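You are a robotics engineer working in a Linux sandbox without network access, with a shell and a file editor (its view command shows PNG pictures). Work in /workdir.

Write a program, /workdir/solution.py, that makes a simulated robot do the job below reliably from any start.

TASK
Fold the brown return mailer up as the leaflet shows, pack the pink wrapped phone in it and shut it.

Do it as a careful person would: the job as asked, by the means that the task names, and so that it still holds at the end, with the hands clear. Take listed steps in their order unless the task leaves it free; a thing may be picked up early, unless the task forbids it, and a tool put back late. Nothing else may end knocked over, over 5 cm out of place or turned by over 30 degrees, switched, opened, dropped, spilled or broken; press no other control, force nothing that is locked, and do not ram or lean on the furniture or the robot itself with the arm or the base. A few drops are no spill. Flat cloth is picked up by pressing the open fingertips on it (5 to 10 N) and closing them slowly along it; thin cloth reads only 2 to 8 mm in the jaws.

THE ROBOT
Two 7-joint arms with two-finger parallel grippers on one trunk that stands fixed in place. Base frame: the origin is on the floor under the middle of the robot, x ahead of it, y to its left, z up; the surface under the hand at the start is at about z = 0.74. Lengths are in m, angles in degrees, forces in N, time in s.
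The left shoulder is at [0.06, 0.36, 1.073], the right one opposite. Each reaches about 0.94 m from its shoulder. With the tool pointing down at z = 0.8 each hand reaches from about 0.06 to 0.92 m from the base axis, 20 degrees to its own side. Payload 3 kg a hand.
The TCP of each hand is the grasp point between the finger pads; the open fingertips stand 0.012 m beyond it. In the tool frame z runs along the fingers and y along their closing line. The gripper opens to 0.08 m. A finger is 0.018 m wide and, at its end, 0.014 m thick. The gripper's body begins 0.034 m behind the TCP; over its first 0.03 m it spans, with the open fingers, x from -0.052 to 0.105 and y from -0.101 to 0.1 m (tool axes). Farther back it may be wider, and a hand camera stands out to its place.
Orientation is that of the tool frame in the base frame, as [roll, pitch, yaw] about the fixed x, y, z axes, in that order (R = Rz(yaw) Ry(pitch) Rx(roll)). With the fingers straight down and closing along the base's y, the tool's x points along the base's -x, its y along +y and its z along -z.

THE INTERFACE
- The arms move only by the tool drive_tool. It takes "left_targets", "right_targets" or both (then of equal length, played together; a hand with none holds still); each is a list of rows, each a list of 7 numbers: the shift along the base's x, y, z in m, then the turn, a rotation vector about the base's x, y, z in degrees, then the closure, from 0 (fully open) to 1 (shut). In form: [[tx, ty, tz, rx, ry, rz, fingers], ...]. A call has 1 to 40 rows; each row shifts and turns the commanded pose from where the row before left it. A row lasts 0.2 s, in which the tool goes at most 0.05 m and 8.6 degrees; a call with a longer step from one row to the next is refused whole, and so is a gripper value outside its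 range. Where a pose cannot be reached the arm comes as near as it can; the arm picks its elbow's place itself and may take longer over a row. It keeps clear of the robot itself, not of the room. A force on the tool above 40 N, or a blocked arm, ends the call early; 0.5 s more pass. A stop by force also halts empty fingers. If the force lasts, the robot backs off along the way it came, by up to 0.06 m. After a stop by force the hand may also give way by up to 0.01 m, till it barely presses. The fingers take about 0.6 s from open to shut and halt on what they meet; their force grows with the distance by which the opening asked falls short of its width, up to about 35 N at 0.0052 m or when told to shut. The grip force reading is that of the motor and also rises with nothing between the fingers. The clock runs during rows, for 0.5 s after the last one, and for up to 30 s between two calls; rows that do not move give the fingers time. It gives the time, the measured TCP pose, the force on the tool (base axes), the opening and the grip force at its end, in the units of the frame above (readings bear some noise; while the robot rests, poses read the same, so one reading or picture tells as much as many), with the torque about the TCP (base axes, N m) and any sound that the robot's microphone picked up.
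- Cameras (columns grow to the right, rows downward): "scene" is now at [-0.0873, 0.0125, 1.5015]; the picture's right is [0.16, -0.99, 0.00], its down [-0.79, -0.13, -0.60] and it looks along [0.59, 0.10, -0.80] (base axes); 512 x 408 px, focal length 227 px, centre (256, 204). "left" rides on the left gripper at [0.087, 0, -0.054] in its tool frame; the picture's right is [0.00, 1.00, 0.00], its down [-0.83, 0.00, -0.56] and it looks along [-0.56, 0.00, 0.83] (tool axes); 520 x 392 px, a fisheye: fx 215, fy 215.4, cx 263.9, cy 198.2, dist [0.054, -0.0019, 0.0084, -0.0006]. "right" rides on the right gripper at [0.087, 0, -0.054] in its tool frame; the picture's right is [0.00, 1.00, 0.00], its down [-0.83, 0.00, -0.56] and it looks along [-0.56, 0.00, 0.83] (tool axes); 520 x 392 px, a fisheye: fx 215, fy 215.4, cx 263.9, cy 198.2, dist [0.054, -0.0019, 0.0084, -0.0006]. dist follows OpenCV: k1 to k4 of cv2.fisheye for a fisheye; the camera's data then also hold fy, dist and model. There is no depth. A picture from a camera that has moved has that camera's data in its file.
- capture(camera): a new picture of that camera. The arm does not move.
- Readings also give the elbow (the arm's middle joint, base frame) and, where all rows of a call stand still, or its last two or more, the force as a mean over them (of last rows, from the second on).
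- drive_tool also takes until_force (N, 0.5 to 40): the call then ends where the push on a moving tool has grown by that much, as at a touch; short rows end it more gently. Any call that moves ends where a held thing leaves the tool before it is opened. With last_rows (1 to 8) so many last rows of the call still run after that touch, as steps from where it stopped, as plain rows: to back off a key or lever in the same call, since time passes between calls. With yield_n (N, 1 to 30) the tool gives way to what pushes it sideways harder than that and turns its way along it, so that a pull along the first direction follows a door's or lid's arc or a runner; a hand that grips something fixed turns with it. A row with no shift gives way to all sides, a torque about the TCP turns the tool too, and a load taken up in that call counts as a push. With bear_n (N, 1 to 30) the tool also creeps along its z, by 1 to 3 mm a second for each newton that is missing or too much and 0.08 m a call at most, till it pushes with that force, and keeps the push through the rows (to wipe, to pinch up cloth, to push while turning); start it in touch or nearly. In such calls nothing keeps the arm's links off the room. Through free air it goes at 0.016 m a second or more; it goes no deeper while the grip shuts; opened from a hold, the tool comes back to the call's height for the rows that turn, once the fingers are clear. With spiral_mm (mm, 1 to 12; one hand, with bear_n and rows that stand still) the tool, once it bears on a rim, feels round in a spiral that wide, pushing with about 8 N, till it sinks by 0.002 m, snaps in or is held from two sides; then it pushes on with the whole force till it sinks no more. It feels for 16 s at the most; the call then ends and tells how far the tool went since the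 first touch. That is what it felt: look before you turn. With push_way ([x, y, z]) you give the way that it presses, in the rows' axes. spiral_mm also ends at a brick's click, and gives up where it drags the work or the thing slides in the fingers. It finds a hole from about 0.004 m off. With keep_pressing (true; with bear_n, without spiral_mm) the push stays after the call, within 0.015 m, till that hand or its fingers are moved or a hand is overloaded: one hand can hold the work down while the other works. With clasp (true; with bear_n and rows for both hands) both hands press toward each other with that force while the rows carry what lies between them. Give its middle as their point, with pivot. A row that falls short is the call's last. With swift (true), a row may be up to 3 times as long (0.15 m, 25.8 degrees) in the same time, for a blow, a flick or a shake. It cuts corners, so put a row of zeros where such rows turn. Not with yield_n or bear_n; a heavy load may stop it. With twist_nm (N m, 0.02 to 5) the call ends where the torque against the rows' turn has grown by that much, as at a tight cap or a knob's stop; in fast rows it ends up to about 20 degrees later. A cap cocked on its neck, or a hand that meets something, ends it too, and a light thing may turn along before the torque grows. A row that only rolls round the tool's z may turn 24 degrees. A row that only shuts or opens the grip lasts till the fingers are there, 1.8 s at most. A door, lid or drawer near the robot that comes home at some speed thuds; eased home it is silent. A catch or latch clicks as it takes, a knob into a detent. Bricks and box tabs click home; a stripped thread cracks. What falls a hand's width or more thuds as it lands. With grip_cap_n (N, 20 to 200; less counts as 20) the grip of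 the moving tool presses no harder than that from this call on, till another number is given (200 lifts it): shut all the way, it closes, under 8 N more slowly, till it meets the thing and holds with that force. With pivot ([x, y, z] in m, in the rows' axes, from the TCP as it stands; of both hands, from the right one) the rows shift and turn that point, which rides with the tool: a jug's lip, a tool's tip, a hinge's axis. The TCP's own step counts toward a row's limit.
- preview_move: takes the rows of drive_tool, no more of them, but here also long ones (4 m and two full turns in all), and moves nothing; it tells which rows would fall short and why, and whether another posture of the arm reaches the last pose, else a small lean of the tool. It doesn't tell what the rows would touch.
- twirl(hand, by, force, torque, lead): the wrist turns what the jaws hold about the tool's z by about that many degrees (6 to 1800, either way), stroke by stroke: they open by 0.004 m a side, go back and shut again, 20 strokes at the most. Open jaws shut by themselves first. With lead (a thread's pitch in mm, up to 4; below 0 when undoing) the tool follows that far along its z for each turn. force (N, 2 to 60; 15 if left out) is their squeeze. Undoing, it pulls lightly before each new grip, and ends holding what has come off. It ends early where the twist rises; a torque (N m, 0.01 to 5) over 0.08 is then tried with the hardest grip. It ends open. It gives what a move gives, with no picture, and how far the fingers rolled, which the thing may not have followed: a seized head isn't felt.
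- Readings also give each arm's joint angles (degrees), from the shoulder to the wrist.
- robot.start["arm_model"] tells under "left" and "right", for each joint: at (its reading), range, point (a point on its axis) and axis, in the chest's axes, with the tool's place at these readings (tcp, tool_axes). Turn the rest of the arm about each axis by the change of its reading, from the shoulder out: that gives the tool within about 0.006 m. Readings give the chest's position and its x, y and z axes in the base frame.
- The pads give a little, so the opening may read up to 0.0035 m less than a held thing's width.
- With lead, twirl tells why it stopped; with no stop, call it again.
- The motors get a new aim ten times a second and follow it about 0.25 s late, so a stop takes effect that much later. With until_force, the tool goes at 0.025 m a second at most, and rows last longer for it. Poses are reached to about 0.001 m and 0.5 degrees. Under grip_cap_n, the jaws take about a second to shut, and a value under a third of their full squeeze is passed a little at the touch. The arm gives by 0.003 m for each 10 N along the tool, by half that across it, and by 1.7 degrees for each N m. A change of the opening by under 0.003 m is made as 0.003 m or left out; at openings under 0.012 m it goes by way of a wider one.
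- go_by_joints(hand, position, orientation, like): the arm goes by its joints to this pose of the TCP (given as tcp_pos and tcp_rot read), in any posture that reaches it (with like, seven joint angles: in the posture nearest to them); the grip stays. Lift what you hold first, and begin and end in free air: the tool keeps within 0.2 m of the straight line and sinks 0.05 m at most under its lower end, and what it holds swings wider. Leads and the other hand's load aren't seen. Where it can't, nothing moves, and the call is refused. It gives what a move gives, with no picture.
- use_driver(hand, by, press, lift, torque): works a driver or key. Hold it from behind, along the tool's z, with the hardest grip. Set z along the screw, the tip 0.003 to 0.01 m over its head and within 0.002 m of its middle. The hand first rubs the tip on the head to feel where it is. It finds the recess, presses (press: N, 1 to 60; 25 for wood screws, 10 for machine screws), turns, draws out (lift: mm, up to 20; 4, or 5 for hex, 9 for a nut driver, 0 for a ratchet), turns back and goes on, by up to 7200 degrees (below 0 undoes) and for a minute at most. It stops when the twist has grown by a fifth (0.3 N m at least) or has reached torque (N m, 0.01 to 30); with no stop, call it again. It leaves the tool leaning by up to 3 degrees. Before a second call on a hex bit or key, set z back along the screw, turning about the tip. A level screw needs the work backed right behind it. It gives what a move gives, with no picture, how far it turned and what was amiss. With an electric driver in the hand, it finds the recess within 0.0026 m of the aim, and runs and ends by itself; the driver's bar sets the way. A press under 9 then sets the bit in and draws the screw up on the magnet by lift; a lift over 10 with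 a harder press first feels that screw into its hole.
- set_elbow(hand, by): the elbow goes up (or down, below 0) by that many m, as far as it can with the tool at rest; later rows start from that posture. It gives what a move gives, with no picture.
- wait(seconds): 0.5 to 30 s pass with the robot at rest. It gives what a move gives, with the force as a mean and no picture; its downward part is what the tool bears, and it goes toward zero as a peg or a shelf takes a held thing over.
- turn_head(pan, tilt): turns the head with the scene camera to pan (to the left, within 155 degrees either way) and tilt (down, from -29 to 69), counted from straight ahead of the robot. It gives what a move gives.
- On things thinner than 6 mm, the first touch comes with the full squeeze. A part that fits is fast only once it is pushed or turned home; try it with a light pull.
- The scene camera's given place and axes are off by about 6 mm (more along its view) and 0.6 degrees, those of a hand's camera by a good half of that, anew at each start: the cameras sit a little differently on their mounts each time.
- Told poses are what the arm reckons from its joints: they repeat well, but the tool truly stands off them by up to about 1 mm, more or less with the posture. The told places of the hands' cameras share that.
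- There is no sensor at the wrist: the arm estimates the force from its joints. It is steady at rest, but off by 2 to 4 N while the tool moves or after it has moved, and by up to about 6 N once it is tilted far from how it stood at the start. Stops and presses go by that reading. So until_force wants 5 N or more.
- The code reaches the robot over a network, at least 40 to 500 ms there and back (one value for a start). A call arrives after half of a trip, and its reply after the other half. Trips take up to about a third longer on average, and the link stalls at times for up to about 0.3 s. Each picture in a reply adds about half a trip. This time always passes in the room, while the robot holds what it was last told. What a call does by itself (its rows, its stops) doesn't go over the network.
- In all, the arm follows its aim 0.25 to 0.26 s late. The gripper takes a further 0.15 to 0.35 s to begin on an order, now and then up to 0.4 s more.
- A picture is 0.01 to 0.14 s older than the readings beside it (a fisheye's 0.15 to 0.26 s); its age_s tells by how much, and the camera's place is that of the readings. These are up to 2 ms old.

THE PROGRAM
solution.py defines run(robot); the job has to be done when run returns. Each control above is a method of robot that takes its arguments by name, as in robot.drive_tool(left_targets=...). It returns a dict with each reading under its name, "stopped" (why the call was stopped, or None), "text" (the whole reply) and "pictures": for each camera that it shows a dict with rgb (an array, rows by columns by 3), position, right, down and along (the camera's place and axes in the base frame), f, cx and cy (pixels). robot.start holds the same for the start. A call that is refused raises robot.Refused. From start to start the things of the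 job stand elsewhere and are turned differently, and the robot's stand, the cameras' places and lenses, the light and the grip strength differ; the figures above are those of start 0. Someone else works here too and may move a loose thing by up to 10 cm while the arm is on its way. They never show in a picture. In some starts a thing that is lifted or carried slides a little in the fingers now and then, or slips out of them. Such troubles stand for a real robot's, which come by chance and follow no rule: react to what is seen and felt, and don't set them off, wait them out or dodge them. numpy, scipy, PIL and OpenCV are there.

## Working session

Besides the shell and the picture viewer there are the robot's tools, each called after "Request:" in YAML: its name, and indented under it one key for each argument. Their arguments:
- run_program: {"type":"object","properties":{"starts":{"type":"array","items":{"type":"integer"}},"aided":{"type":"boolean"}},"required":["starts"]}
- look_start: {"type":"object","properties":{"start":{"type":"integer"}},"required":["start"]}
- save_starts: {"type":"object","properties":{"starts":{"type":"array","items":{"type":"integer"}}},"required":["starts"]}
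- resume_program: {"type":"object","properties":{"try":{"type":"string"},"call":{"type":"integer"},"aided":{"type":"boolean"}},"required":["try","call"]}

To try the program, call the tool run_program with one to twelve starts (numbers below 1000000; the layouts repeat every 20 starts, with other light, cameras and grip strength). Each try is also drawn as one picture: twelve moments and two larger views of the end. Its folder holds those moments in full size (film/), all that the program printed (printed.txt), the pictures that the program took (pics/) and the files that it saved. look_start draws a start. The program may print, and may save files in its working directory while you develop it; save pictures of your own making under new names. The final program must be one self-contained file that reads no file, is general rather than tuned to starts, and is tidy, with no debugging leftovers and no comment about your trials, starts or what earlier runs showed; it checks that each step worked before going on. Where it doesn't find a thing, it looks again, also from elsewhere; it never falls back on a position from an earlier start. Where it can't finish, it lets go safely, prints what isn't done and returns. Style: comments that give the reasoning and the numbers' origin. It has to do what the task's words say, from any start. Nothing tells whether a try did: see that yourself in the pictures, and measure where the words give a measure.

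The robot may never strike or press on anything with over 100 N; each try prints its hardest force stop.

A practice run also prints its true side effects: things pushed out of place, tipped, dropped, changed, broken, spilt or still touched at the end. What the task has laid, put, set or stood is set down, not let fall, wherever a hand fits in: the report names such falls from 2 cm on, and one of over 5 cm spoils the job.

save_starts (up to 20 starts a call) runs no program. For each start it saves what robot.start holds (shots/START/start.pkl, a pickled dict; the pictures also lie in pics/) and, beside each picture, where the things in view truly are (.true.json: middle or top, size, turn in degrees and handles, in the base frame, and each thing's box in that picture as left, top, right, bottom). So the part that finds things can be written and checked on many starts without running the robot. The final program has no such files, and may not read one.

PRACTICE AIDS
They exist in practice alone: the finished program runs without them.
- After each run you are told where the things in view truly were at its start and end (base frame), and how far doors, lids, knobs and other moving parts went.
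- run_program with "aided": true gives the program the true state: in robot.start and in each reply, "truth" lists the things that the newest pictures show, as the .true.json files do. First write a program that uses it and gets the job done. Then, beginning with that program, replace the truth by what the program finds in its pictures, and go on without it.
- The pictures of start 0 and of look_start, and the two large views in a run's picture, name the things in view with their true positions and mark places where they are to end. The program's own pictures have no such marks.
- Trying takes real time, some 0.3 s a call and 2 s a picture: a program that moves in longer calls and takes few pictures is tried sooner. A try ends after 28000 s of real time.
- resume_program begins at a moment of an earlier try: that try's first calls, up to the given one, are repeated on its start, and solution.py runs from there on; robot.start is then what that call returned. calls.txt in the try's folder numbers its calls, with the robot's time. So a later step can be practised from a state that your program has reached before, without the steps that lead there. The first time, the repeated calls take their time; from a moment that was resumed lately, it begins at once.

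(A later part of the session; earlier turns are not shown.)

View /workdir/tmp/a.png

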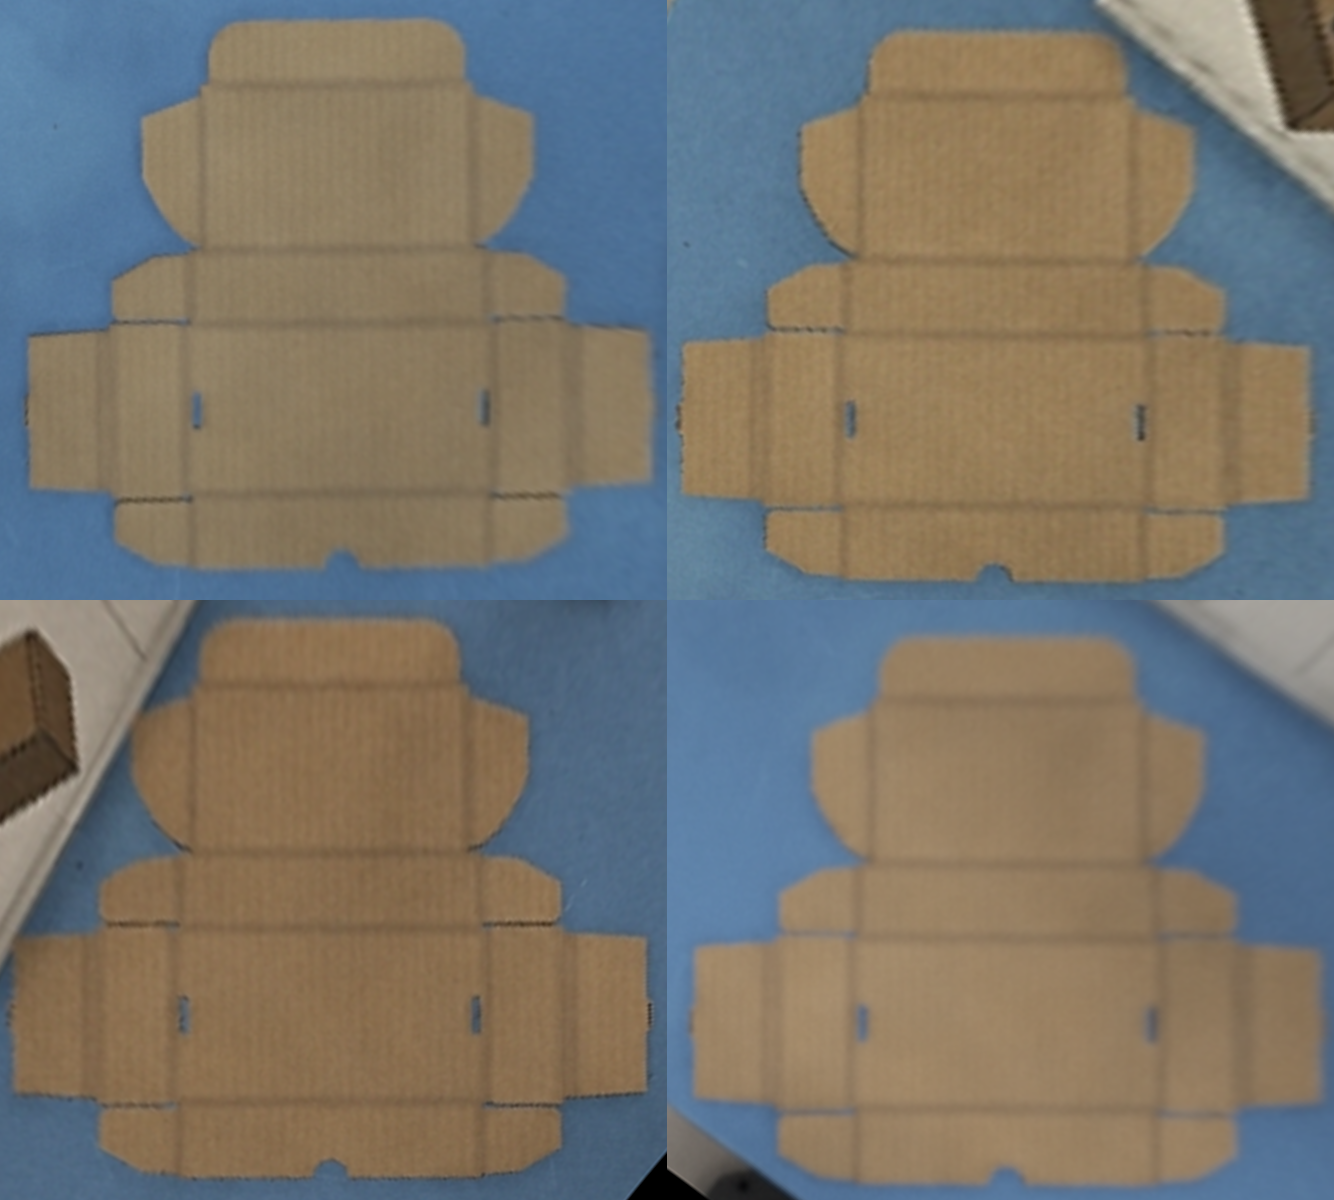

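```bash
cd /workdir; ls; ls dev; cat dev/lib2.py
```

```text
dev
pics
runs
shots
solution.py
start0
tmp
cam.py
dry.py
e1.py
e10.py
e11.py
e12.py
e13.py
e14.py
e15.py
e16.py
e17.py
e18.py
e19.py
e2.py
e20.py
e21.py
e22.py
e23.py
e24.py
e25.py
e26.py
e27.py
e28.py
e29.py
e3.py
e30.py
e31.py
e32.py
e33.py
e34.py
e35.py
e36.py
e37.py
e38.py
e39.py
e4.py
e40.py
e41.py
e42.py
e43.py
e44.py
e45.py
e46.py
e47.py
e48.py
e49.py
e5.py
e50.py
e6.py
e7.py
e8.py
e9.py
fk.py
geo3.py
lib0.py
lib1.py
lib2.py
prim.py
import numpy as np, cv2, json, pickle
from scipy.spatial.transform import Rotation as Rot, Slerp
np.set_printoptions(precision=1,suppress=True,linewidth=200)
def rpy2R(r): return Rot.from_euler('xyz', r, degrees=True).as_matrix()
def unit(v):
    v=np.asarray(v,float); return v/np.linalg.norm(v)
def toolR(z, x):
    z=unit(z); x=np.asarray(x,float); x=unit(x-z*(x@z)); return np.column_stack([x,np.cross(z,x),z])
def Rz(a): return Rot.from_euler('z',a,degrees=True).as_matrix()
def Ry(a): return Rot.from_euler('y',a,degrees=True).as_matrix()
def Rx(a): return Rot.from_euler('x',a,degrees=True).as_matrix()
def sind(a): return np.sin(np.radians(a))
def cosd(a): return np.cos(np.radians(a))
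L,Rr='left','right'
SHORT={'left ':'L','right ':'R','front ':'f','back ':'b','outer wall':'out','inner wall':'inn','wall top':'top','lid wing':'wing','tuck flap':'tuck'}
def short(n):
    n=n.replace('brown return mailer ','')
    for k,v in SHORT.items(): n=n.replace(k,v)
    return n
# ---- clearance model (mm) ----
def hand_boxes(w):
    h=w/2
    B=[('body',(-32,32,-102,102,-100,-44)),('body',(-22,22,-102,102,-44,-34)),('bbox',(-52,-26,-17,17,-83,-42)),
       ('cam',(30,105,-18,18,-80,-44)),('l7',(-46,46,-46,46,-160,-100)),('l6',(-55,55,-55,55,-270,-160))]
    for s in (1,-1):
        y=sorted((s*h,s*(h+14))); B.append(('tip',(-9,9,y[0],y[1],-6,12.4)))
        y=sorted((s*(h+4),s*(h+26))); B.append(('fing',(-10.5,10.5,y[0],y[1],-34,-6)))
    return B
def box_pts(b,st=7):
    ax=[np.linspace(b[2*i],b[2*i+1],max(2,int((b[2*i+1]-b[2*i])/st)+2)) for i in range(3)]
    G=np.stack(np.meshgrid(*ax,indexing='ij'),-1); m=np.zeros(G.shape[:3],bool)
    m[[0,-1]]=True; m[:,[0,-1]]=True; m[:,:,[0,-1]]=True
    return G[m]
_HC={}
def hand_pts(w):
    k=round(w)
    if k not in _HC:
        P=[];N=[]
        for n,b in hand_boxes(k):
            p=box_pts(b,4 if n in('tip','fing') else 9)
            if n in('l7','l6'):
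                r=np.hypot(p[:,0],p[:,1]); p[:,:2]*=np.minimum(1,b[1]/np.maximum(r,1e-6))[:,None]
            P.append(p); N+=[n]*len(p)
        _HC[k]=(np.vstack(P),np.array(N))
    return _HC[k]
def hand_sdf(Q,w):
    best=np.full(len(Q),1e9); nm=np.zeros(len(Q),int); B=hand_boxes(w)
    for i,(n,b) in enumerate(B):
        lo=np.array(b[::2],float); hi=np.array(b[1::2],float)
        d=np.maximum(lo-Q,Q-hi)
        if n in('l7','l6'): d=np.column_stack([np.hypot(Q[:,0],Q[:,1])-b[1],d[:,2]])
        s=np.linalg.norm(np.maximum(d,0),axis=1)+np.minimum(d.max(1),0)
        nm[s<best]=i; best=np.minimum(best,s)
    return best,[B[i][0] for i in nm]
def hand_gap(a,b):
    P,N=hand_pts(a[2]); Q=(a[0]+P@a[1].T-b[0])@b[1]
    d,nm=hand_sdf(Q,b[2]); i=d.argmin(); return d[i],N[i],nm[i]
def table_gap(a):
    P,N=hand_pts(a[2]); z=a[0][2]+P@a[1][2]; m=~np.isin(N,('tip',)); i=np.where(m)[0][z[m].argmin()]; return z[i],N[i]
def card_panels(A):
    """name -> (origin, R, polygon in the panel's plane); panel v axis runs away from the hinge, z is its inner normal"""
    g=lambda k:A.get(k,0.0)
    out={'base':(np.array([0,0,1.5]),np.eye(3),[(-93.3,-51.5),(93.3,-51.5),(93.3,51.5),(-93.3,51.5)])}
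    def add(n,par,p,yaw,poly):
        o,R,_=out[par]; out[n]=(o+R@[p[0],p[1],0],R@Rz(yaw)@Rx(g(n)),poly)
    rect=lambda h,d:[(-h,0),(h,0),(h,d),(-h,d)]
    add('fwall','base',(0,-51.5),180,rect(90,44)); add('bwall','base',(0,51.5),0,rect(90,45))
    add('lid','bwall',(0,45),0,rect(82,100)); add('tuck','lid',(0,100),0,rect(76,39))
    for s,n in ((-1,'L'),(1,'R')):
        add(n+'out','base',(s*93.3,0),-90*s,rect(51,45.1)); add(n+'top',n+'out',(0,45.1),0,rect(50,6.8)); add(n+'inn',n+'top',(0,6.8),0,rect(48,41.3))
        ear=[(1.6,0),(42.6,0),(42.6,22),(28,46),(1.6,46)]
        add(n+'bear','bwall',(s*90,0),-90*s,[(-s*u,v) for u,v in ear])
        add(n+'fear','fwall',(-s*90,0),90*s,[(s*u,v) for u,v in ear])
        add(n+'wing','lid',(s*82,0),-90*s,[(-s*u,v) for u,v in [(4,0),(94,0),(94,34),(45,34),(20,22)]])
    return out
_PC={}
def card_pts(A):
    res={}
    for n,(o,R,poly) in card_panels(A).items():
        if n not in _PC:
            pl=np.array(poly,np.float32); lo,hi=pl.min(0),pl.max(0)
            G=np.stack(np.meshgrid(np.arange(lo[0],hi[0],5.),np.arange(lo[1],hi[1],5.)),-1).reshape(-1,2)
            G=G[[cv2.pointPolygonTest(pl,(float(x),float(y)),False)>=0 for x,y in G]]
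            E=np.vstack([np.linspace(pl[i],pl[(i+1)%len(pl)],int(np.linalg.norm(pl[i]-pl[(i+1)%len(pl)])/3)+2) for i in range(len(pl))])
            _PC[n]=np.column_stack([np.vstack([G,E]),np.zeros(len(G)+len(E))])
        res[n]=o+_PC[n]@R.T
    return res
def card_gaps(a,A,lim=6):
    out={}
    for n,P in card_pts(A).items():
        d,nm=hand_sdf((P-a[0])@a[1],a[2]); i=d.argmin()
        if d[i]-1.5<lim: out[n]=(round(d[i]-1.5,1),nm[i])
    return out
def fi(v): return ','.join('%.0f'%x for x in v)
class Bot:
    """all in the box frame, mm"""
    def __init__(s, robot):
        s.r=robot; s.last=robot.start
        s.p={h:np.array(s.last[h+'_tcp_pos'])*1000 for h in (L,Rr)}
        s.R={h:rpy2R(s.last[h+'_tcp_rot']) for h in (L,Rr)}
        s.g={h:float(np.clip(1-s.last[h+'_gripper_width']/0.08,0,1)) for h in (L,Rr)}
        s.o=np.array([0,0,740.3]); s.B=np.eye(3); s.ang={}; s.shown={}
    def truth(s): return {t['name']:t for t in s.last.get('truth',[])}
    def setbox(s,c=None,yaw=None):
        if c is None:
            t=s.truth()['brown return mailer']; c=np.array(t['centre'][:2])*1000
            T=s.truth(); yaw=t['yaw']
        s.o=np.array([c[0],c[1],740.3]); s.B=Rz(yaw); s.yaw=yaw
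    def cur(s,h): return s.B.T@(s.p[h]-s.o), s.B.T@s.R[h]
    def meas(s,h): return s.B.T@(np.array(s.last[h+'_tcp_pos'])*1000-s.o), s.B.T@rpy2R(s.last[h+'_tcp_rot'])
    def F(s,h): return s.B.T@np.array(s.last[h+'_ft_force'])
    def rowsto(s,h,wps,v,w):
        rows=[]; p0,R0,g0=s.p[h],s.R[h],s.g[h]
        for wp in wps:
            p=s.o+s.B@np.asarray(wp[0],float) if wp[0] is not None else p0
            R=s.B@wp[1] if len(wp)>1 and wp[1] is not None else R0
            g=wp[2] if len(wp)>2 and wp[2] is not None else g0
            d=p-p0; rv=Rot.from_matrix(R@R0.T).as_rotvec(degrees=True)
            vv=wp[3] if len(wp)>3 else v
            n=max(1,int(np.ceil(max(np.linalg.norm(d)/vv,np.linalg.norm(rv)/w)-1e-6)))
            rows+=[[*map(float,d/n/1000),*map(float,rv/n),float(g)] for _ in range(n)]
            p0,R0,g0=p,R,g
        return rows,(p0,R0,g0)
    def go(s,left=None,right=None,v=45,w=8,still=0,**kw):
        rows={}; st={h:[s.p[h].copy(),s.R[h].copy(),s.g[h]] for h in (L,Rr)}
        for h,wps in ((L,left),(Rr,right)):
            if wps is not None:
                rows[h],(s.p[h],s.R[h],s.g[h])=s.rowsto(h,wps,v,w)
        n=max(map(len,rows.values()))+still
        for h in rows: rows[h]+=[[0,0,0,0,0,0,s.g[h]]]*(n-len(rows[h]))
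        s.check(st,rows,n)
        for i in range(0,n,40):
            s.last=s.r.drive_tool(**{h+'_targets':rows[h][i:i+40] for h in rows},**kw)
            s.log()
            extra=[l for l in s.last['text'].split('\n') if l and not l.startswith(('t:','left_','right_','chest','head','left joints','right joints','stops so far','sound: none'))]
            extra=[e for e in extra if not e.startswith('stopped')]
            if extra: print('   !!',extra)
            if s.last['stopped'] or any('out of reach' in e for e in extra):
                print('STOPPED',s.last['stopped'])
                for h in rows: s.p[h]=np.array(s.last[h+'_tcp_pos'])*1000; s.R[h]=rpy2R(s.last[h+'_tcp_rot'])
                if 'left the tool' in (s.last['stopped'] or ''):
                    return s.go(left=left and left[-1:],right=right and right[-1:],v=min(v,10),w=w,still=still,**kw)
                if not kw.get('until_force'): raise SystemExit
                break
        return s.last
    def check(s,st,rows,n):
        worst=(99,); tab=(99,)
        for i in range(n):
            for h in rows:
                r=rows[h][i]; st[h]=[st[h][0]+np.array(r[:3])*1000,Rot.from_rotvec(r[3:6],degrees=True).as_matrix()@st[h][1],r[6]]
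            if i%2 and i!=n-1: continue
            H={h:(st[h][0]-s.o,st[h][1],80*(1-st[h][2])) for h in st}
            if np.linalg.norm(H[L][0]-H[Rr][0])<300: worst=min(worst,(*hand_gap(H[L],H[Rr]),i))
            for h in rows: tab=min(tab,(*table_gap(H[h]),h,i))
        if worst[0]<0: print('   ## hands %.0f %s %s row %d'%worst)
        if tab[0]<-3: print('   ## table %.0f %s %s row %d'%tab)
    def log(s):
        d={k:v for k,v in s.last.items() if k not in('pictures','text','arm_model')}
        with open('log.jsonl','a') as f: f.write(json.dumps(d,default=lambda o:np.asarray(o).tolist())+'\n')
    def joints(s,h,p,R,like):
        P=(s.o+s.B@np.asarray(p,float))/1000; Rw=s.B@R
        s.last=s.r.go_by_joints(hand=h,position=[float(x) for x in P],orientation=[float(x) for x in Rot.from_matrix(Rw).as_euler('xyz',degrees=True)],like=[float(x) for x in like])
        s.p[h]=P*1000; s.R[h]=Rw; s.log()
    def sync(s,*hs):
        for h in hs: s.p[h]=np.array(s.last[h+'_tcp_pos'])*1000
    def mv(s,h,wps,**kw): return s.go(**{h:wps},**kw)
    def rep(s,tag='',hs=(L,Rr),only=None):
        T=s.truth(); a={short(k):int(t['now']) for k,t in T.items() if 'now' in t and abs(t['now']-s.shown.get(k,0))>1.5}
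        s.shown.update({k:t['now'] for k,t in T.items() if short(k) in a})
        m=T.get('brown return mailer'); angs(s)
        bx=(fi(s.B.T@(np.array(m['centre'])*1000-s.o)),round(m['yaw']-s.yaw),m['tilt']) if m else ''
        print(tag,*[f"{h[0]}:{fi(s.meas(h)[0])} F{fi(s.F(h))} w{s.last[h+'_gripper_width']*1000:.0f}" for h in hs],' '.join('%s=%d'%kv for kv in sorted(a.items())),'|',*bx)
    def cap(s,c):
        r=s.r.capture(camera=c)
        if 'truth' in r: s.last=dict(s.last,truth=r['truth'])
        return r['pictures'][c]

def dn(x,y,z,R=None,g=None): return [([x,y,z+22],R,g,25),([x,y,z+7],None,None,8),([x,y,z],None,None,1.5)]
def at(P,R,loc): return np.asarray(P,float)-R@np.asarray(loc,float)
def angs(b):
    b.ang.update({short(k):t['now'] for k,t in b.truth().items() if 'now' in t}); return dict(b.ang)
```

```bash
cd /workdir; cat dev/prim.py; echo ------; cat dev/e44.py; echo -----; cat dev/e50.py
```

```text
Z=np.array([0,0,1.])
def Rflap(u,t,cam):
    """closing line along u (outward), tilted by t so that the outer finger is higher; camera toward cam"""
    u=np.asarray(u,float); return toolR(-Z*cosd(t)+u*sind(t),cam)
def G(w): return float(np.clip(1-w/80,0,1))
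def onehand(H,u,cam,Lf,top=65,depth=3.5,gap=4,dth=6,push=0.6,slide=0.6):
    """H: point on the hinge line (z=0). returns approach pose and rows"""
    H=np.array([H[0],H[1],0.]); u=np.array([u[0],u[1],0.])
    def pose(A,B):
        d=A-B; t=np.degrees(np.arctan2(d[1],d[0])); w=np.hypot(*d)-14
        e=d/np.hypot(*d); m=A-e*w/2
        R=Rflap(u,t,cam); return (H+u*m[0]+Z*m[1]-R[:,2]*12.4,R,G(w))
    A0=Lf+gap; B0=A0-93.9; zB=3-depth; zA=zB-1.6
    W=[pose(np.array([A0,zA]),np.array([B0,zB]))]
    n=3
    for i in range(1,n+1): W.append(pose(np.array([A0-(gap+1.5)*i/n,zA]),np.array([B0+(gap+1.5)*i/n,zB])))
    B1=B0+gap+1.5
    for i,a in enumerate(np.arange(dth,top+0.1,dth)):
        k=min(i+1,6)
        W.append(pose(np.array([Lf*cosd(a)-1.5-push*k,zA+Lf*sind(a)+min(a,20)/20*(depth-1)]),np.array([B1+slide*k,zB])))
    # the jaws lag the arm by about a row
    W=[(p,R,W[min(i+1,len(W)-1)][2] if i else g) for i,(p,R,g) in enumerate(W)]
    return W
def pose_now(b):
    m=b.truth()['brown return mailer']; return b.B.T@(np.array(m['centre'])*1000-b.o),m['yaw']-b.yaw
def padpose(H,u,cam,U,z,t=-3,w=80):
    """outer finger's toe at distance U outside the hinge point H, height z"""
    u=np.array([u[0],u[1],0.]); R=Rflap(u,t,cam); e=u*cosd(t)+Z*sind(t)
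    return (np.array([H[0],H[1],0.])+u*U+Z*z-e*w/2-R[:,2]*12.4,R,G(w))
def strut(H,u,cam,Lf,pre,top,z0=0.4,dth=6,gap=5,dwell=2):
    W=[padpose(H,u,cam,Lf+gap,z0)]
    W+=[padpose(H,u,cam,Lf+gap-(gap+pre)*k/3,z0) for k in (1,2,3)]+[padpose(H,u,cam,Lf-pre,z0)]*dwell
    for a in np.arange(dth,top+.1,dth):
        r=Lf-pre*np.interp(a,[0,20,60],[1,1,0.3]); W.append(padpose(H,u,cam,r*cosd(a),z0+r*sind(a)))
    return W
def brief(b): return {k:round(v) for k,v in angs(b).items() if abs(v)>1.5}
def strutB(H,u,cam,Lf,pre,top,depth=2.5,dth=6,gap=5,dwell=2):
    """outer pad lifts the edge while the inner finger's heel rides on the parent panel"""
    def P(U,z): return padpose(H,u,cam,U,z,np.degrees(np.arcsin((z-3+depth)/94)))
    z0=-depth+0.6
    W=[P(Lf+gap,z0)]+[P(Lf+gap-(gap+pre)*k/3,z0) for k in (1,2,3)]+[P(Lf-pre,z0)]*dwell
    for a in np.arange(dth,top+.1,dth):
        r=Lf-pre*np.interp(a,[0,20,60],[1,1.1,0.4]); W.append(P(r*cosd(a),z0+(Lf-pre*np.interp(a,[0,20,60],[0,0,.4]))*sind(a)))
    return W
def holdpose(P,d,tilt=15,w=56,depth=9):
    """two fingertips pressed on the card at P; the hand leans toward d (camera side)"""
    d=np.array([d[0],d[1],0.]); R=toolR(-Z*cosd(tilt)-d*sind(tilt),d)
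    return (at([P[0],P[1],3-depth],R,[9,0,12.4]),R,G(w))
up=lambda w,h=90:(w[0]+[0,0,h],w[1],w[2])
def off(w,v): return (w[0]+np.asarray(v,float),w[1],w[2])
def side(H,u,U,z,t=0,w=56,cam=1):
    """fingers side by side along the hinge; their inner lower corner at U outside the hinge, height z; hand leans outward by t"""
    u=np.array([u[0],u[1],0.]); R=toolR(-Z*cosd(t)-u*sind(t),cam*u)
    return (np.array([H[0],H[1],0.])+u*U+Z*z-R@[-9*cam,0,12.4],R,G(w))
def prise(H,u,Lf,Fr,Fn,top,dth=6,w=56,cam=1,z0=-0.3,ch=0.7,gap=5,dwell=2):
    W=[side(H,u,Lf+gap,z0,-2,w,cam)]
    W+=[side(H,u,Lf+gap-(gap+ch*Fr)*k/3,z0,-2,w,cam) for k in (1,2,3)]; W+=W[-1:]*dwell
    for a in np.arange(dth,top+.1,dth):
        fn=Fn*np.interp(a,[0,11,60],[0,1,1.3]); fu=-Fr*cosd(a)-fn*sind(a); fz=-Fr*sind(a)+fn*cosd(a)
        W.append(side(H,u,Lf*cosd(a)+ch*fu,1+Lf*sind(a)+0.33*fz,-2,w,cam))
    return W
def ready(b):
    if type(b.r).__name__=="Fake": return
    Y=np.array([0,1.,0])
    for h,s in ((L,1),(Rr,-1)):
        R=toolR(-Z*cosd(20)+s*Y*sind(20),s*Y); R=toolR(-Z*cosd(20)-s*Y*sind(-20)*-1,s*Y) if 0 else toolR(-Z*cosd(20)+s*Y*sind(20),s*Y)
        b.last=b.r.go_by_joints(hand=h,position=[0.46,0.15*s,0.92],orientation=[float(x) for x in Rot.from_matrix(R).as_euler('xyz',degrees=True)],like=[10,10,20,140,-30,48,-38])
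        q=b.last[h+'_joint angles']
        b.last=b.r.set_elbow(hand=h,by=-0.05); print(h,np.round(q),b.last[h+'_elbow'])
        b.p[h]=np.array(b.last[h+'_tcp_pos'])*1000; b.R[h]=R
def jt(b): print('   q',np.round(b.last['left_joint angles']),np.round(b.last['right_joint angles']))
def sweep(H,u,Lf,ths,ts,ss,w=56,cam=1):
    """finger sides fold a flap: its edge lies on their face s above the corner, then the corner rides on the flap"""
    W=[]
    for a,t,s in zip(ths,ts,ss):
        e=np.array([cosd(a),sind(a)]); o=np.array([1.5*sind(a),1.5-1.5*cosd(a)])
        C=o+Lf*e-s*np.array([sind(t),cosd(t)]) if a+t<90 else o+(Lf-s)*e
        W.append(side(H,u,C[0],C[1],t,w,cam))
    return W
def way(b,v): return [float(x) for x in b.B@np.asarray(v,float)]
def carry(b,c,yaw,N=6):
    """both hands, clasping, take the box frame's origin to c and turn it to yaw"""
    d=np.array([c[0],c[1],740.3])-b.o; da=(yaw-b.yaw+180)%360-180
    n=int(max(np.linalg.norm(d)/15,abs(da)/4,1))+1
    rows=[[0,0,0,0,0,0,b.g[L]]]*3+[[*map(float,d/n/1000),0,0,float(da/n),b.g[L]]]*n
    pv=(b.o-np.array(b.last['right_tcp_pos'])*1000)/1000; pv[2]=0
    b.last=b.r.drive_tool(left_targets=rows,right_targets=rows,clasp=True,bear_n=N,pivot=[float(x) for x in pv])
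    print(b.last['stopped'],[l for l in b.last['text'].split('\n') if not l.startswith(('t:','left_','right_','chest','head'))])
    b.sync(L,Rr)
    for h in (L,Rr): b.R[h]=Rz(da)@b.R[h]
    b.setbox(c,yaw)
def edgelift(H,u,cam,Lf,angles,pre=3.0,tmax=25):
    """pad on the edge, rolling outward into a ramp as the edge rises"""
    W=[]
    for a in angles:
        h=Lf*sind(a); t=-float(np.clip(4+1.3*h,4,tmax)); r=Lf-pre
        W.append(padpose(H,u,cam,r*cosd(a),-0.2+h*0.985+1.0,t,56))
    return W
def hold(P,d,tilt=12,w=64,depth=8.5,z0=22):
    Hp=holdpose(P,d,tilt,w,depth); p=Hp[0]
    return [(p+[0,0,depth+z0],Hp[1],Hp[2]),(p+[0,0,depth+4],None,None,8),(p,None,None,2.5)]
Yv=np.array([0,1.,0]); Xv=np.array([1.,0,0])
def lift(b,h,d=50,side=(0,0,0)):
    p=b.cur(h)[0]; return [(p+Z*13,None,None,5),(p+Z*d+side,)]
def s1(b):
    H,u,cam,Lf=[25,51.5],-Yv,[-1,0,0],146.9
    A=hold([22,82],[0,1],22); P0=padpose(H,u,cam,Lf+6,0.8,-4,46)
    b.go(right=[up(P0)],left=[up(A[0],60)]); b.cap('right'); b.setbox(); b.sync(L,Rr)
    b.go(right=dn(*P0[0]),left=A); b.rep('down')
    P=lambda a,pre:padpose(H,u,cam,(Lf-pre)*cosd(a),0.8+(Lf-pre)*sind(a),-4,46)
    b.go(right=[(P(0,0)[0],None,None,3),(P(0,4.3)[0],None,None,1.5)]+[P(a,4.3) for a in (0,1,3,6,10,14,18,22,26,30,34,38,42)]+[P(37,2),P(31,0),P(25,-2),P(20,-12)]); b.rep('rel')
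def s2(b,log=True):
    F=[-22,-50.4]; u=-Yv
    T=lambda a:np.interp(a,[22,60,100,140,172],[26,35,35,28,6])
    S=lambda ths:sweep(F,u,44,ths,[T(a) for a in ths],[np.interp(a,[22,45,130,172],[7,6,11,11]) for a in ths],w=70,cam=1)
    r0=S([20])[0]
    b.go(right=[off(r0,u*25+Z*25),off(r0,u*25),(r0[0],None,None,8)]); b.rep('ramp')
    A2=hold([22,16],[0,1],20,depth=9.5,z0=20)
    b.go(left=lift(b,L,40)+A2); b.rep('press')
    b.go(right=S(list(range(26,141,6)))); b.rep('s140')
    b.go(left=lift(b,L,60,(0,60,0))); b.rep('gone')
    b.go(right=S([144,147,150]),still=3); b.rep('150'); b.last=b.r.wait(seconds=20); b.rep('held')
    b.go(right=S(list(range(144,69,-6)))+[off(S([70])[0],u*20+Z*40)]); b.rep('back'); b.cap('right'); b.rep()
def s3(b):
    Bk=[-30,51.5]; u=Yv
    def S(ths):
        return sweep(Bk,u,183,ths,[np.interp(a,[10,30,90,135,160],[26,45,48,28,15]) for a in ths],[np.interp(a,[10,45,85,135,160],[9,9,14,90,95]) for a in ths],w=70,cam=1)
    r0=S([9])[0]; A=hold([-160,0],[-1,0],22,w=72,depth=9.5,z0=70)
    b.go(left=[off(r0,u*25+Z*60),off(r0,u*25)],right=[up(A[0],50)]+A); b.rep('ready')
    for a in (25,50,75,100,125,150):
        b.go(left=S([a-20,a-15,a-10,a-5,a] if a>25 else [9,12,16,20,25])); b.rep('b%d'%a)
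    b.go(left=S([153,156]),still=3); b.rep('156'); b.last=b.r.wait(seconds=10)
    b.go(left=S(list(range(150,69,-6)))); b.rep('back'); b.cap('scene'); b.rep()
def cage(b,pair,c,yaw):
    E=[([0,235.3],Yv),([0,-95.4],-Yv)] if pair=='y' else [([186.5,0],Xv),([-186.5,0],-Xv)]
    if (b.B@E[0][1])[1]<0: E=E[::-1]
    P=lambda U,z:[side(H,u,U,z,0,58,1) for H,u in E]
    l,r=P(8,1.0); b.go(left=[up(l,70)],right=[up(r,70)]); b.sync(L,Rr)
    l2,r2=P(-1.2,1.0); l3,r3=P(-1.4,7)
    b.go(left=dn(*l[0])+[(l2[0],None,None,3),(l3[0],None,None,3)],right=dn(*r[0])+[(r2[0],None,None,3),(r3[0],None,None,3)]); b.rep('caged')
    d=b.B.T@(np.array([c[0],c[1],740.3])-b.o); da=(yaw-b.yaw+180)%360-180
    n=int(max(np.linalg.norm(d)/8,abs(da)/2,1))+1
    T=lambda w,f:(Rz(da*f)@w[0]+d*f,Rz(da*f)@w[1],w[2])
    fs=np.arange(1,n+1)/n
    b.go(left=[T(l3,f) for f in fs],right=[T(r3,f) for f in fs]); b.rep('there')
    l,r=P(8,5)
    b.go(left=[T(l,1),up(T(l,1),70)],right=[T(r,1),up(T(r,1),70)])
    b.setbox(c,yaw); b.cap('left'); b.rep('slid'); b.setbox()
def panel(b,n,u,v):
    o,R,_=card_panels(angs(b))[n]; return o+R@[u,v,0],R
def park(b,h):
    s=1 if h==L else -1
    p=b.B.T@(np.array([430,s*300,980.])-b.o); R=b.B.T@toolR(-Z,[-1,0,0])
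    return (p,R,0)
def turn(b,c,yaw):
    P,_=panel(b,'tuck',0,39); R=toolR(-Z,[-1,0,0])
    p=P-Z*8
    b.go(right=lift(b,Rr,120,(-10,0,0))+[park(b,Rr)],left=[(p+[0,60,50],),(p+Z*45,R,G(50))]); 
    b.go(left=[(p,None,None,15),(p,None,1)],still=2); b.rep('pinched')
    d=b.B.T@(np.array([c[0],c[1],740.3])-b.o); da=(yaw-b.yaw+180)%360-180
    T=lambda f,z:(Rz(da*f)@p+d*f+Z*z,Rz(da*f)@R)
    b.go(left=[(p+Z*15,None,None,8)]+[T(f,15) for f in np.arange(1,15)/14]+[T(1,15),(*T(1,0),None,4),(*T(1,0),G(50)),(*T(1,0),G(50)),T(1,50)])
    b.setbox(c,yaw); b.cap('left'); b.rep('turned'); b.setbox()
def earpose(s,f,a0,c0,wall=85,t=58,z=23):
    u=Xv*s; R=toolR(-Z*cosd(t)-u*sind(t),Z); zl=z+9*sind(t)
    yh=f*(51.5+zl/np.tan(np.radians(wall)))
    return (np.array([s*(90+a0),yh-f*(c0-14),zl])-R@[9,0,12.4],R,1)
def ears(b,s,end=-11):
    W,H=(Rr,L) if s>0 else (L,Rr); A=angs(b)
    Hd=hold([-20*s,-8],[0,-1],8,w=76,depth=9.5,z0=60)
    E=lambda f,a,c:earpose(s,f,a,c,A['fwall' if f<0 else 'bwall'])
    e0=E(-1,30,-10)
    b.go(**{W:[off(e0,[s*60,-20,120]),off(e0,[0,0,40]),e0]})
    b.go(**{H:[off(Hd[0],[-s*30,-30,120])]+Hd}); b.rep('hold')
    for a,c in ((29,10),(24,28),(12,42),(0,46),(end,46)):
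        b.go(**{W:[(*E(-1,a,c),10)]}); b.rep('f%d,%d'%(a,c))
    b.go(**{W:[(*E(-1,20,46),12),E(-1,58,46),E(1,58,-20),E(1,34,-20)]}); b.rep('rel')
    for a,c in ((34,10),(32,28),(22,44),(0,46),(end,46)):
        b.go(**{W:[(*E(1,a,c),10)]}); b.rep('b%d,%d'%(a,c))
    b.go(**{W:[(*E(1,20,46),12),E(1,58,46),off(E(1,58,46),[s*40,-20,100])]}); b.rep('rel')
    b.go(**{H:lift(b,H,70)+[off(Hd[0],[-s*60,-30,130])]}); b.cap('scene'); b.rep('done')
def usq(b,ths,pre,t=0,z0=1.0,w=58):
    P=lambda a,pre,dz=0:[side([s*93.3,0],Xv*s,(93.2-pre)*cosd(a),z0+dz+(93.2-pre)*sind(a),t,w,1) for s in (-1,1)]
    l,r=P(0,-8); b.go(left=[up(l,100),up(l,40)],right=[up(r,100),up(r,40)]); b.sync(L,Rr)
    l2,r2=P(0,pre)
    b.go(left=dn(*l[0])+[(l2[0],None,None,3)],right=dn(*r[0])+[(r2[0],None,None,3)]); b.rep('caged')
    for grp in ths:
        W=[P(a,pre) for a in grp]; b.go(left=[w[0] for w in W],right=[w[1] for w in W]); b.rep('u%d'%grp[-1])
    return P
def pinchpose(s,w):
    """holder for side s: pinches the front wall near its other end"""
    u=-s*Xv; R=Rx(2)@toolR(-Z*cosd(22)-u*sind(22),u)
    return (np.array([-s*42,-52.2,25])-R@[0,0,12.4],R,G(w))
def wpose(s,x,z,t=0,w=44,corner='back'):
    R=toolR(-Z*cosd(t)-s*Xv*sind(t),-Yv); e=s*Xv*cosd(t)-Z*sind(t)
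    return (np.array([s*x,0,z])+e*(w/2+(14 if corner=='back' else 0))-R[:,2]*12.4,R,G(w))
def ear2pose(s,f,a0,c0,wall=81):
    t=28 if f>0 else 3; z=22 if f>0 else 12
    R=toolR(-Z*cosd(t)+Yv*sind(t),-Yv); yh=f*(51.5+z/np.tan(np.radians(wall)))
    return (np.array([s*(90+a0+54),yh-f*c0,z+(5 if f>0 else 0)])-R@[-9*f,0,12.4],R,0)
def ears2(b,s,end=(-31,8)):
    W,H=(Rr,L) if s>0 else (L,Rr)
    Hd=hold([-100*s,0],[0,-1],8,w=76,depth=9,z0=60)
    E=lambda f,a,c:ear2pose(s,f,a,c)
    e0=E(-1,34,20)
    b.go(**{W:[off(e0,[s*30,-20,120]),off(e0,[0,0,40]),e0],H:[off(Hd[0],[-s*30,-30,90])]+Hd}); b.cap(W); b.rep('hold')
    for f in (-1,1):
        b.go(**{W:[E(f,34,20)]+[(*E(f,a,c),10) for a,c in ((0,24),(-18,25),(-28,16),end)]},still=2); b.rep('in')
        b.go(**{W:[(*E(f,a,c),12) for a,c in ((-22,22),(0,26),(34,24))]}); b.rep('out')
    b.go(**{W:[off(E(1,34,24),[s*30,-20,100])],H:lift(b,H,70)+[off(Hd[0],[-s*60,-30,100])]}); b.cap('scene'); b.rep('done')
def floatside(b,s):
    W,H=(Rr,L) if s>0 else (L,Rr)
    p,R,g=pinchpose(s,48); u=Xv*s
    S=lambda ths:sweep([s*93.3,-22],u,93.2,ths,[np.interp(a,[10,35],[26,35]) for a in ths],[np.interp(a,[10,30],[11,12]) for a in ths],w=0,cam=1)
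    r0=S([16])[0]
    b.go(**{H:[(p+[-s*30,-10,110],R,g),(p+Z*35,),(p,None,None,12),(p,None,1)],W:[off(r0,u*40+Z*100),off(r0,u*25+Z*25),(*off(r0,u*25),8)]},still=2); b.rep('pinch')
    c=np.array([0,52.5,0]); T=lambda a:(c+Rx(-a)@(p-c),Rx(-a)@R)
    b.go(**{H:[T(a) for a in (3,8,14,20,26)]}); b.cap(W); b.rep('tilted')
    b.go(**{W:[(r0[0],None,None,8)]}); b.rep('under')
    b.go(**{H:[T(a) for a in (19,14,9,5,2,0)]+[(p-Z*1.5,)]}); b.rep('down')
    for grp in ((19,24,30),(35,40,45,50),(55,60,65)):
        b.go(**{W:S(grp)}); b.rep('r%d'%grp[-1])
    b.go(**{W:S([58,50,42,34])+[off(S([34])[0],u*30+Z*10)]}); b.rep('rel')
def rollover(b,s):
    W,H=(Rr,L) if s>0 else (L,Rr)
    def A(a):
        t=np.interp(a,[20,50,80],[15,12,0]); d=10
        return wpose(s,93.3+93.2*cosd(a)+1.5*sind(a)-d*sind(t),1.5+93.2*sind(a)-1.5*cosd(a)-d*cosd(t),t)
    def Bq(ps):
        r=np.interp(ps,[0,50,90],[32,32,41])+6.8; return wpose(s,93.3-r*sind(ps)+1.5*cosd(ps),46.6+r*cosd(ps)+1.5*sind(ps))
    a0=A(26)
    b.go(**{W:[off(a0,[s*30,0,40]),off(a0,[s*15,0,0])]}); b.cap(W); b.rep('ready')
    for grp in ((26,32,38,44),(50,55,60,66),(72,78,84,90)):
        b.go(**{W:[A(a) for a in grp]}); b.rep('a%d'%grp[-1])
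    b.cap(W)
    for grp in ((10,20,30),(40,50,60),(70,80,90)):
        b.go(**{W:[Bq(a) for a in grp]}); b.rep('p%d'%grp[-1])
    b.cap(W)
    b.go(**{W:[(*wpose(s,59,38,corner='pad'),5)]}); b.rep('z38')
    b.go(**{W:[(*wpose(s,61,26,w=36,corner='pad'),5)]}); b.rep('z26')
    for x,z in ((66,18),(70.5,13.5),(75,10.5),(79,8.5),(83,7),(87,6.5)):
        b.go(**{W:[(*wpose(s,x,z,w=95.5-x,corner='pad'),4)]},still=1); b.rep('x%d'%x); ra(b,'R' if s>0 else 'L')
    b.cap(W)
    b.go(**{W:[(None,None,G(26))]},still=2); b.rep('open')
    b.go(**{W:[(b.cur(W)[0]+Z*58,None,None,10)]})
    P=lambda z:(np.array([s*95,0,z+12.4]),toolR(-Z,-Yv),1)
    b.go(**{W:[P(62)]},still=3); b.go(**{W:[(*P(50),6),(*P(42),2)]},still=1); b.rep('ridge'); ra(b,'R' if s>0 else 'L')
    b.go(**{W:[P(70)],H:[(None,None,G(40))]},still=2)
    b.go(**{W:[off(P(130),[s*80,0,0])],H:lift(b,H,70)+[(b.cur(H)[0]+[-s*80,-20,120],)]})
def ra(b,S='R'): print('     ',{k:round(v,1) for k,v in b.ang.items() if k[0]==S and k[1:] in('out','top','inn') or 'wall' in k})
def press_wall(b,h,F,u,top,r=35,t=16,hold_s=15):
    """press a wall that leans at about 135 on to `top`, by the measured height of the fingertips"""
    zt=lambda a:1.5+r*sind(a)-1.5*cosd(a); U=lambda a:r*cosd(a)+1.5*sind(a)
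    P=lambda a,dz:side(F,u,U(a),zt(a)-dz,t,70)
    err=lambda:b.meas(h)[0][2]-P(top,0)[0][2]
    dz=0
    for k in range(8):
        b.go(**{h:[(*P(top,dz),2)]},still=1); b.rep('dz%.1f'%dz,(h,))
        if err()<0.7 or b.F(h)[2]>28: break
        dz+=min(3,err()+1)
    b.go(**{h:[(*P(top,1.5),4)]}); b.last=b.r.wait(seconds=hold_s); b.rep('held',(h,))
def tap(b,s,yend=38):
    W=Rr if s>0 else L; R=toolR(-Z,-Yv)
    P=lambda y,z:(np.array([s*60,y+9+1.5,z+12.4]),R,1)
    c=b.cur(W)[0]
    b.go(**{W:[(np.array([c[0],c[1],210.]),),P(135,205),P(135,162),(*P(yend,162),15)]},still=1); b.rep('tap')
    b.go(**{W:[P(75,162),P(75,205),off(P(0,205),[s*140,0,0])]}); b.cap('scene'); b.rep('tapped')
------
def run(robot):
    b=Bot(robot); b.cap('left'); b.setbox(); b.rep('start')
    Bk=[-30,51.5]; u=Yv
    def S(ths,rs=None):
        return sweep(Bk,u,183,ths,[np.interp(a,[10,30,90,135,160],[26,45,48,24,15]) for a in ths],[183-r for r in rs] if rs else [np.interp(a,[10,45,85,135,160],[9,9,14,90,95]) for a in ths],w=70,cam=1)
    b.go(left=S([128,131,134,136,137,138],[96,84,72,60,48,36]),right=lift(b,Rr,60,(-40,0,0))); b.rep('slid')
    press_wall(b,L,Bk,u,150)
    b.go(left=S([148,142,136,130,124,118,112,106,100,94,88,82],[36,38,42,48,56,66,78,92,108,126,146,165])+[off(S([80])[0],u*20+Z*30)]); b.rep('back'); b.cap('scene'); b.rep()
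-----
def run(robot):
    b=Bot(robot); b.cap('left'); b.setbox(); b.g[Rr]=1; s=-1; W=L
    P=lambda z,w:(np.array([s*90.2,0,z+12.4]),toolR(-Z,-Yv),G(w))
    for w in (11.5,11,10.5,10,9.5,10,10.5):
        b.go(**{W:[P(12,16)]},still=1)
        b.go(**{W:[P(12,w),P(12,w),P(12,w),P(10,w),P(8,w)]},still=1); print(w,b.last[W+'_gripper_width'],b.last[W+'_grasp_force'],b.last['t']); angs(b); ra(b,'L')
```

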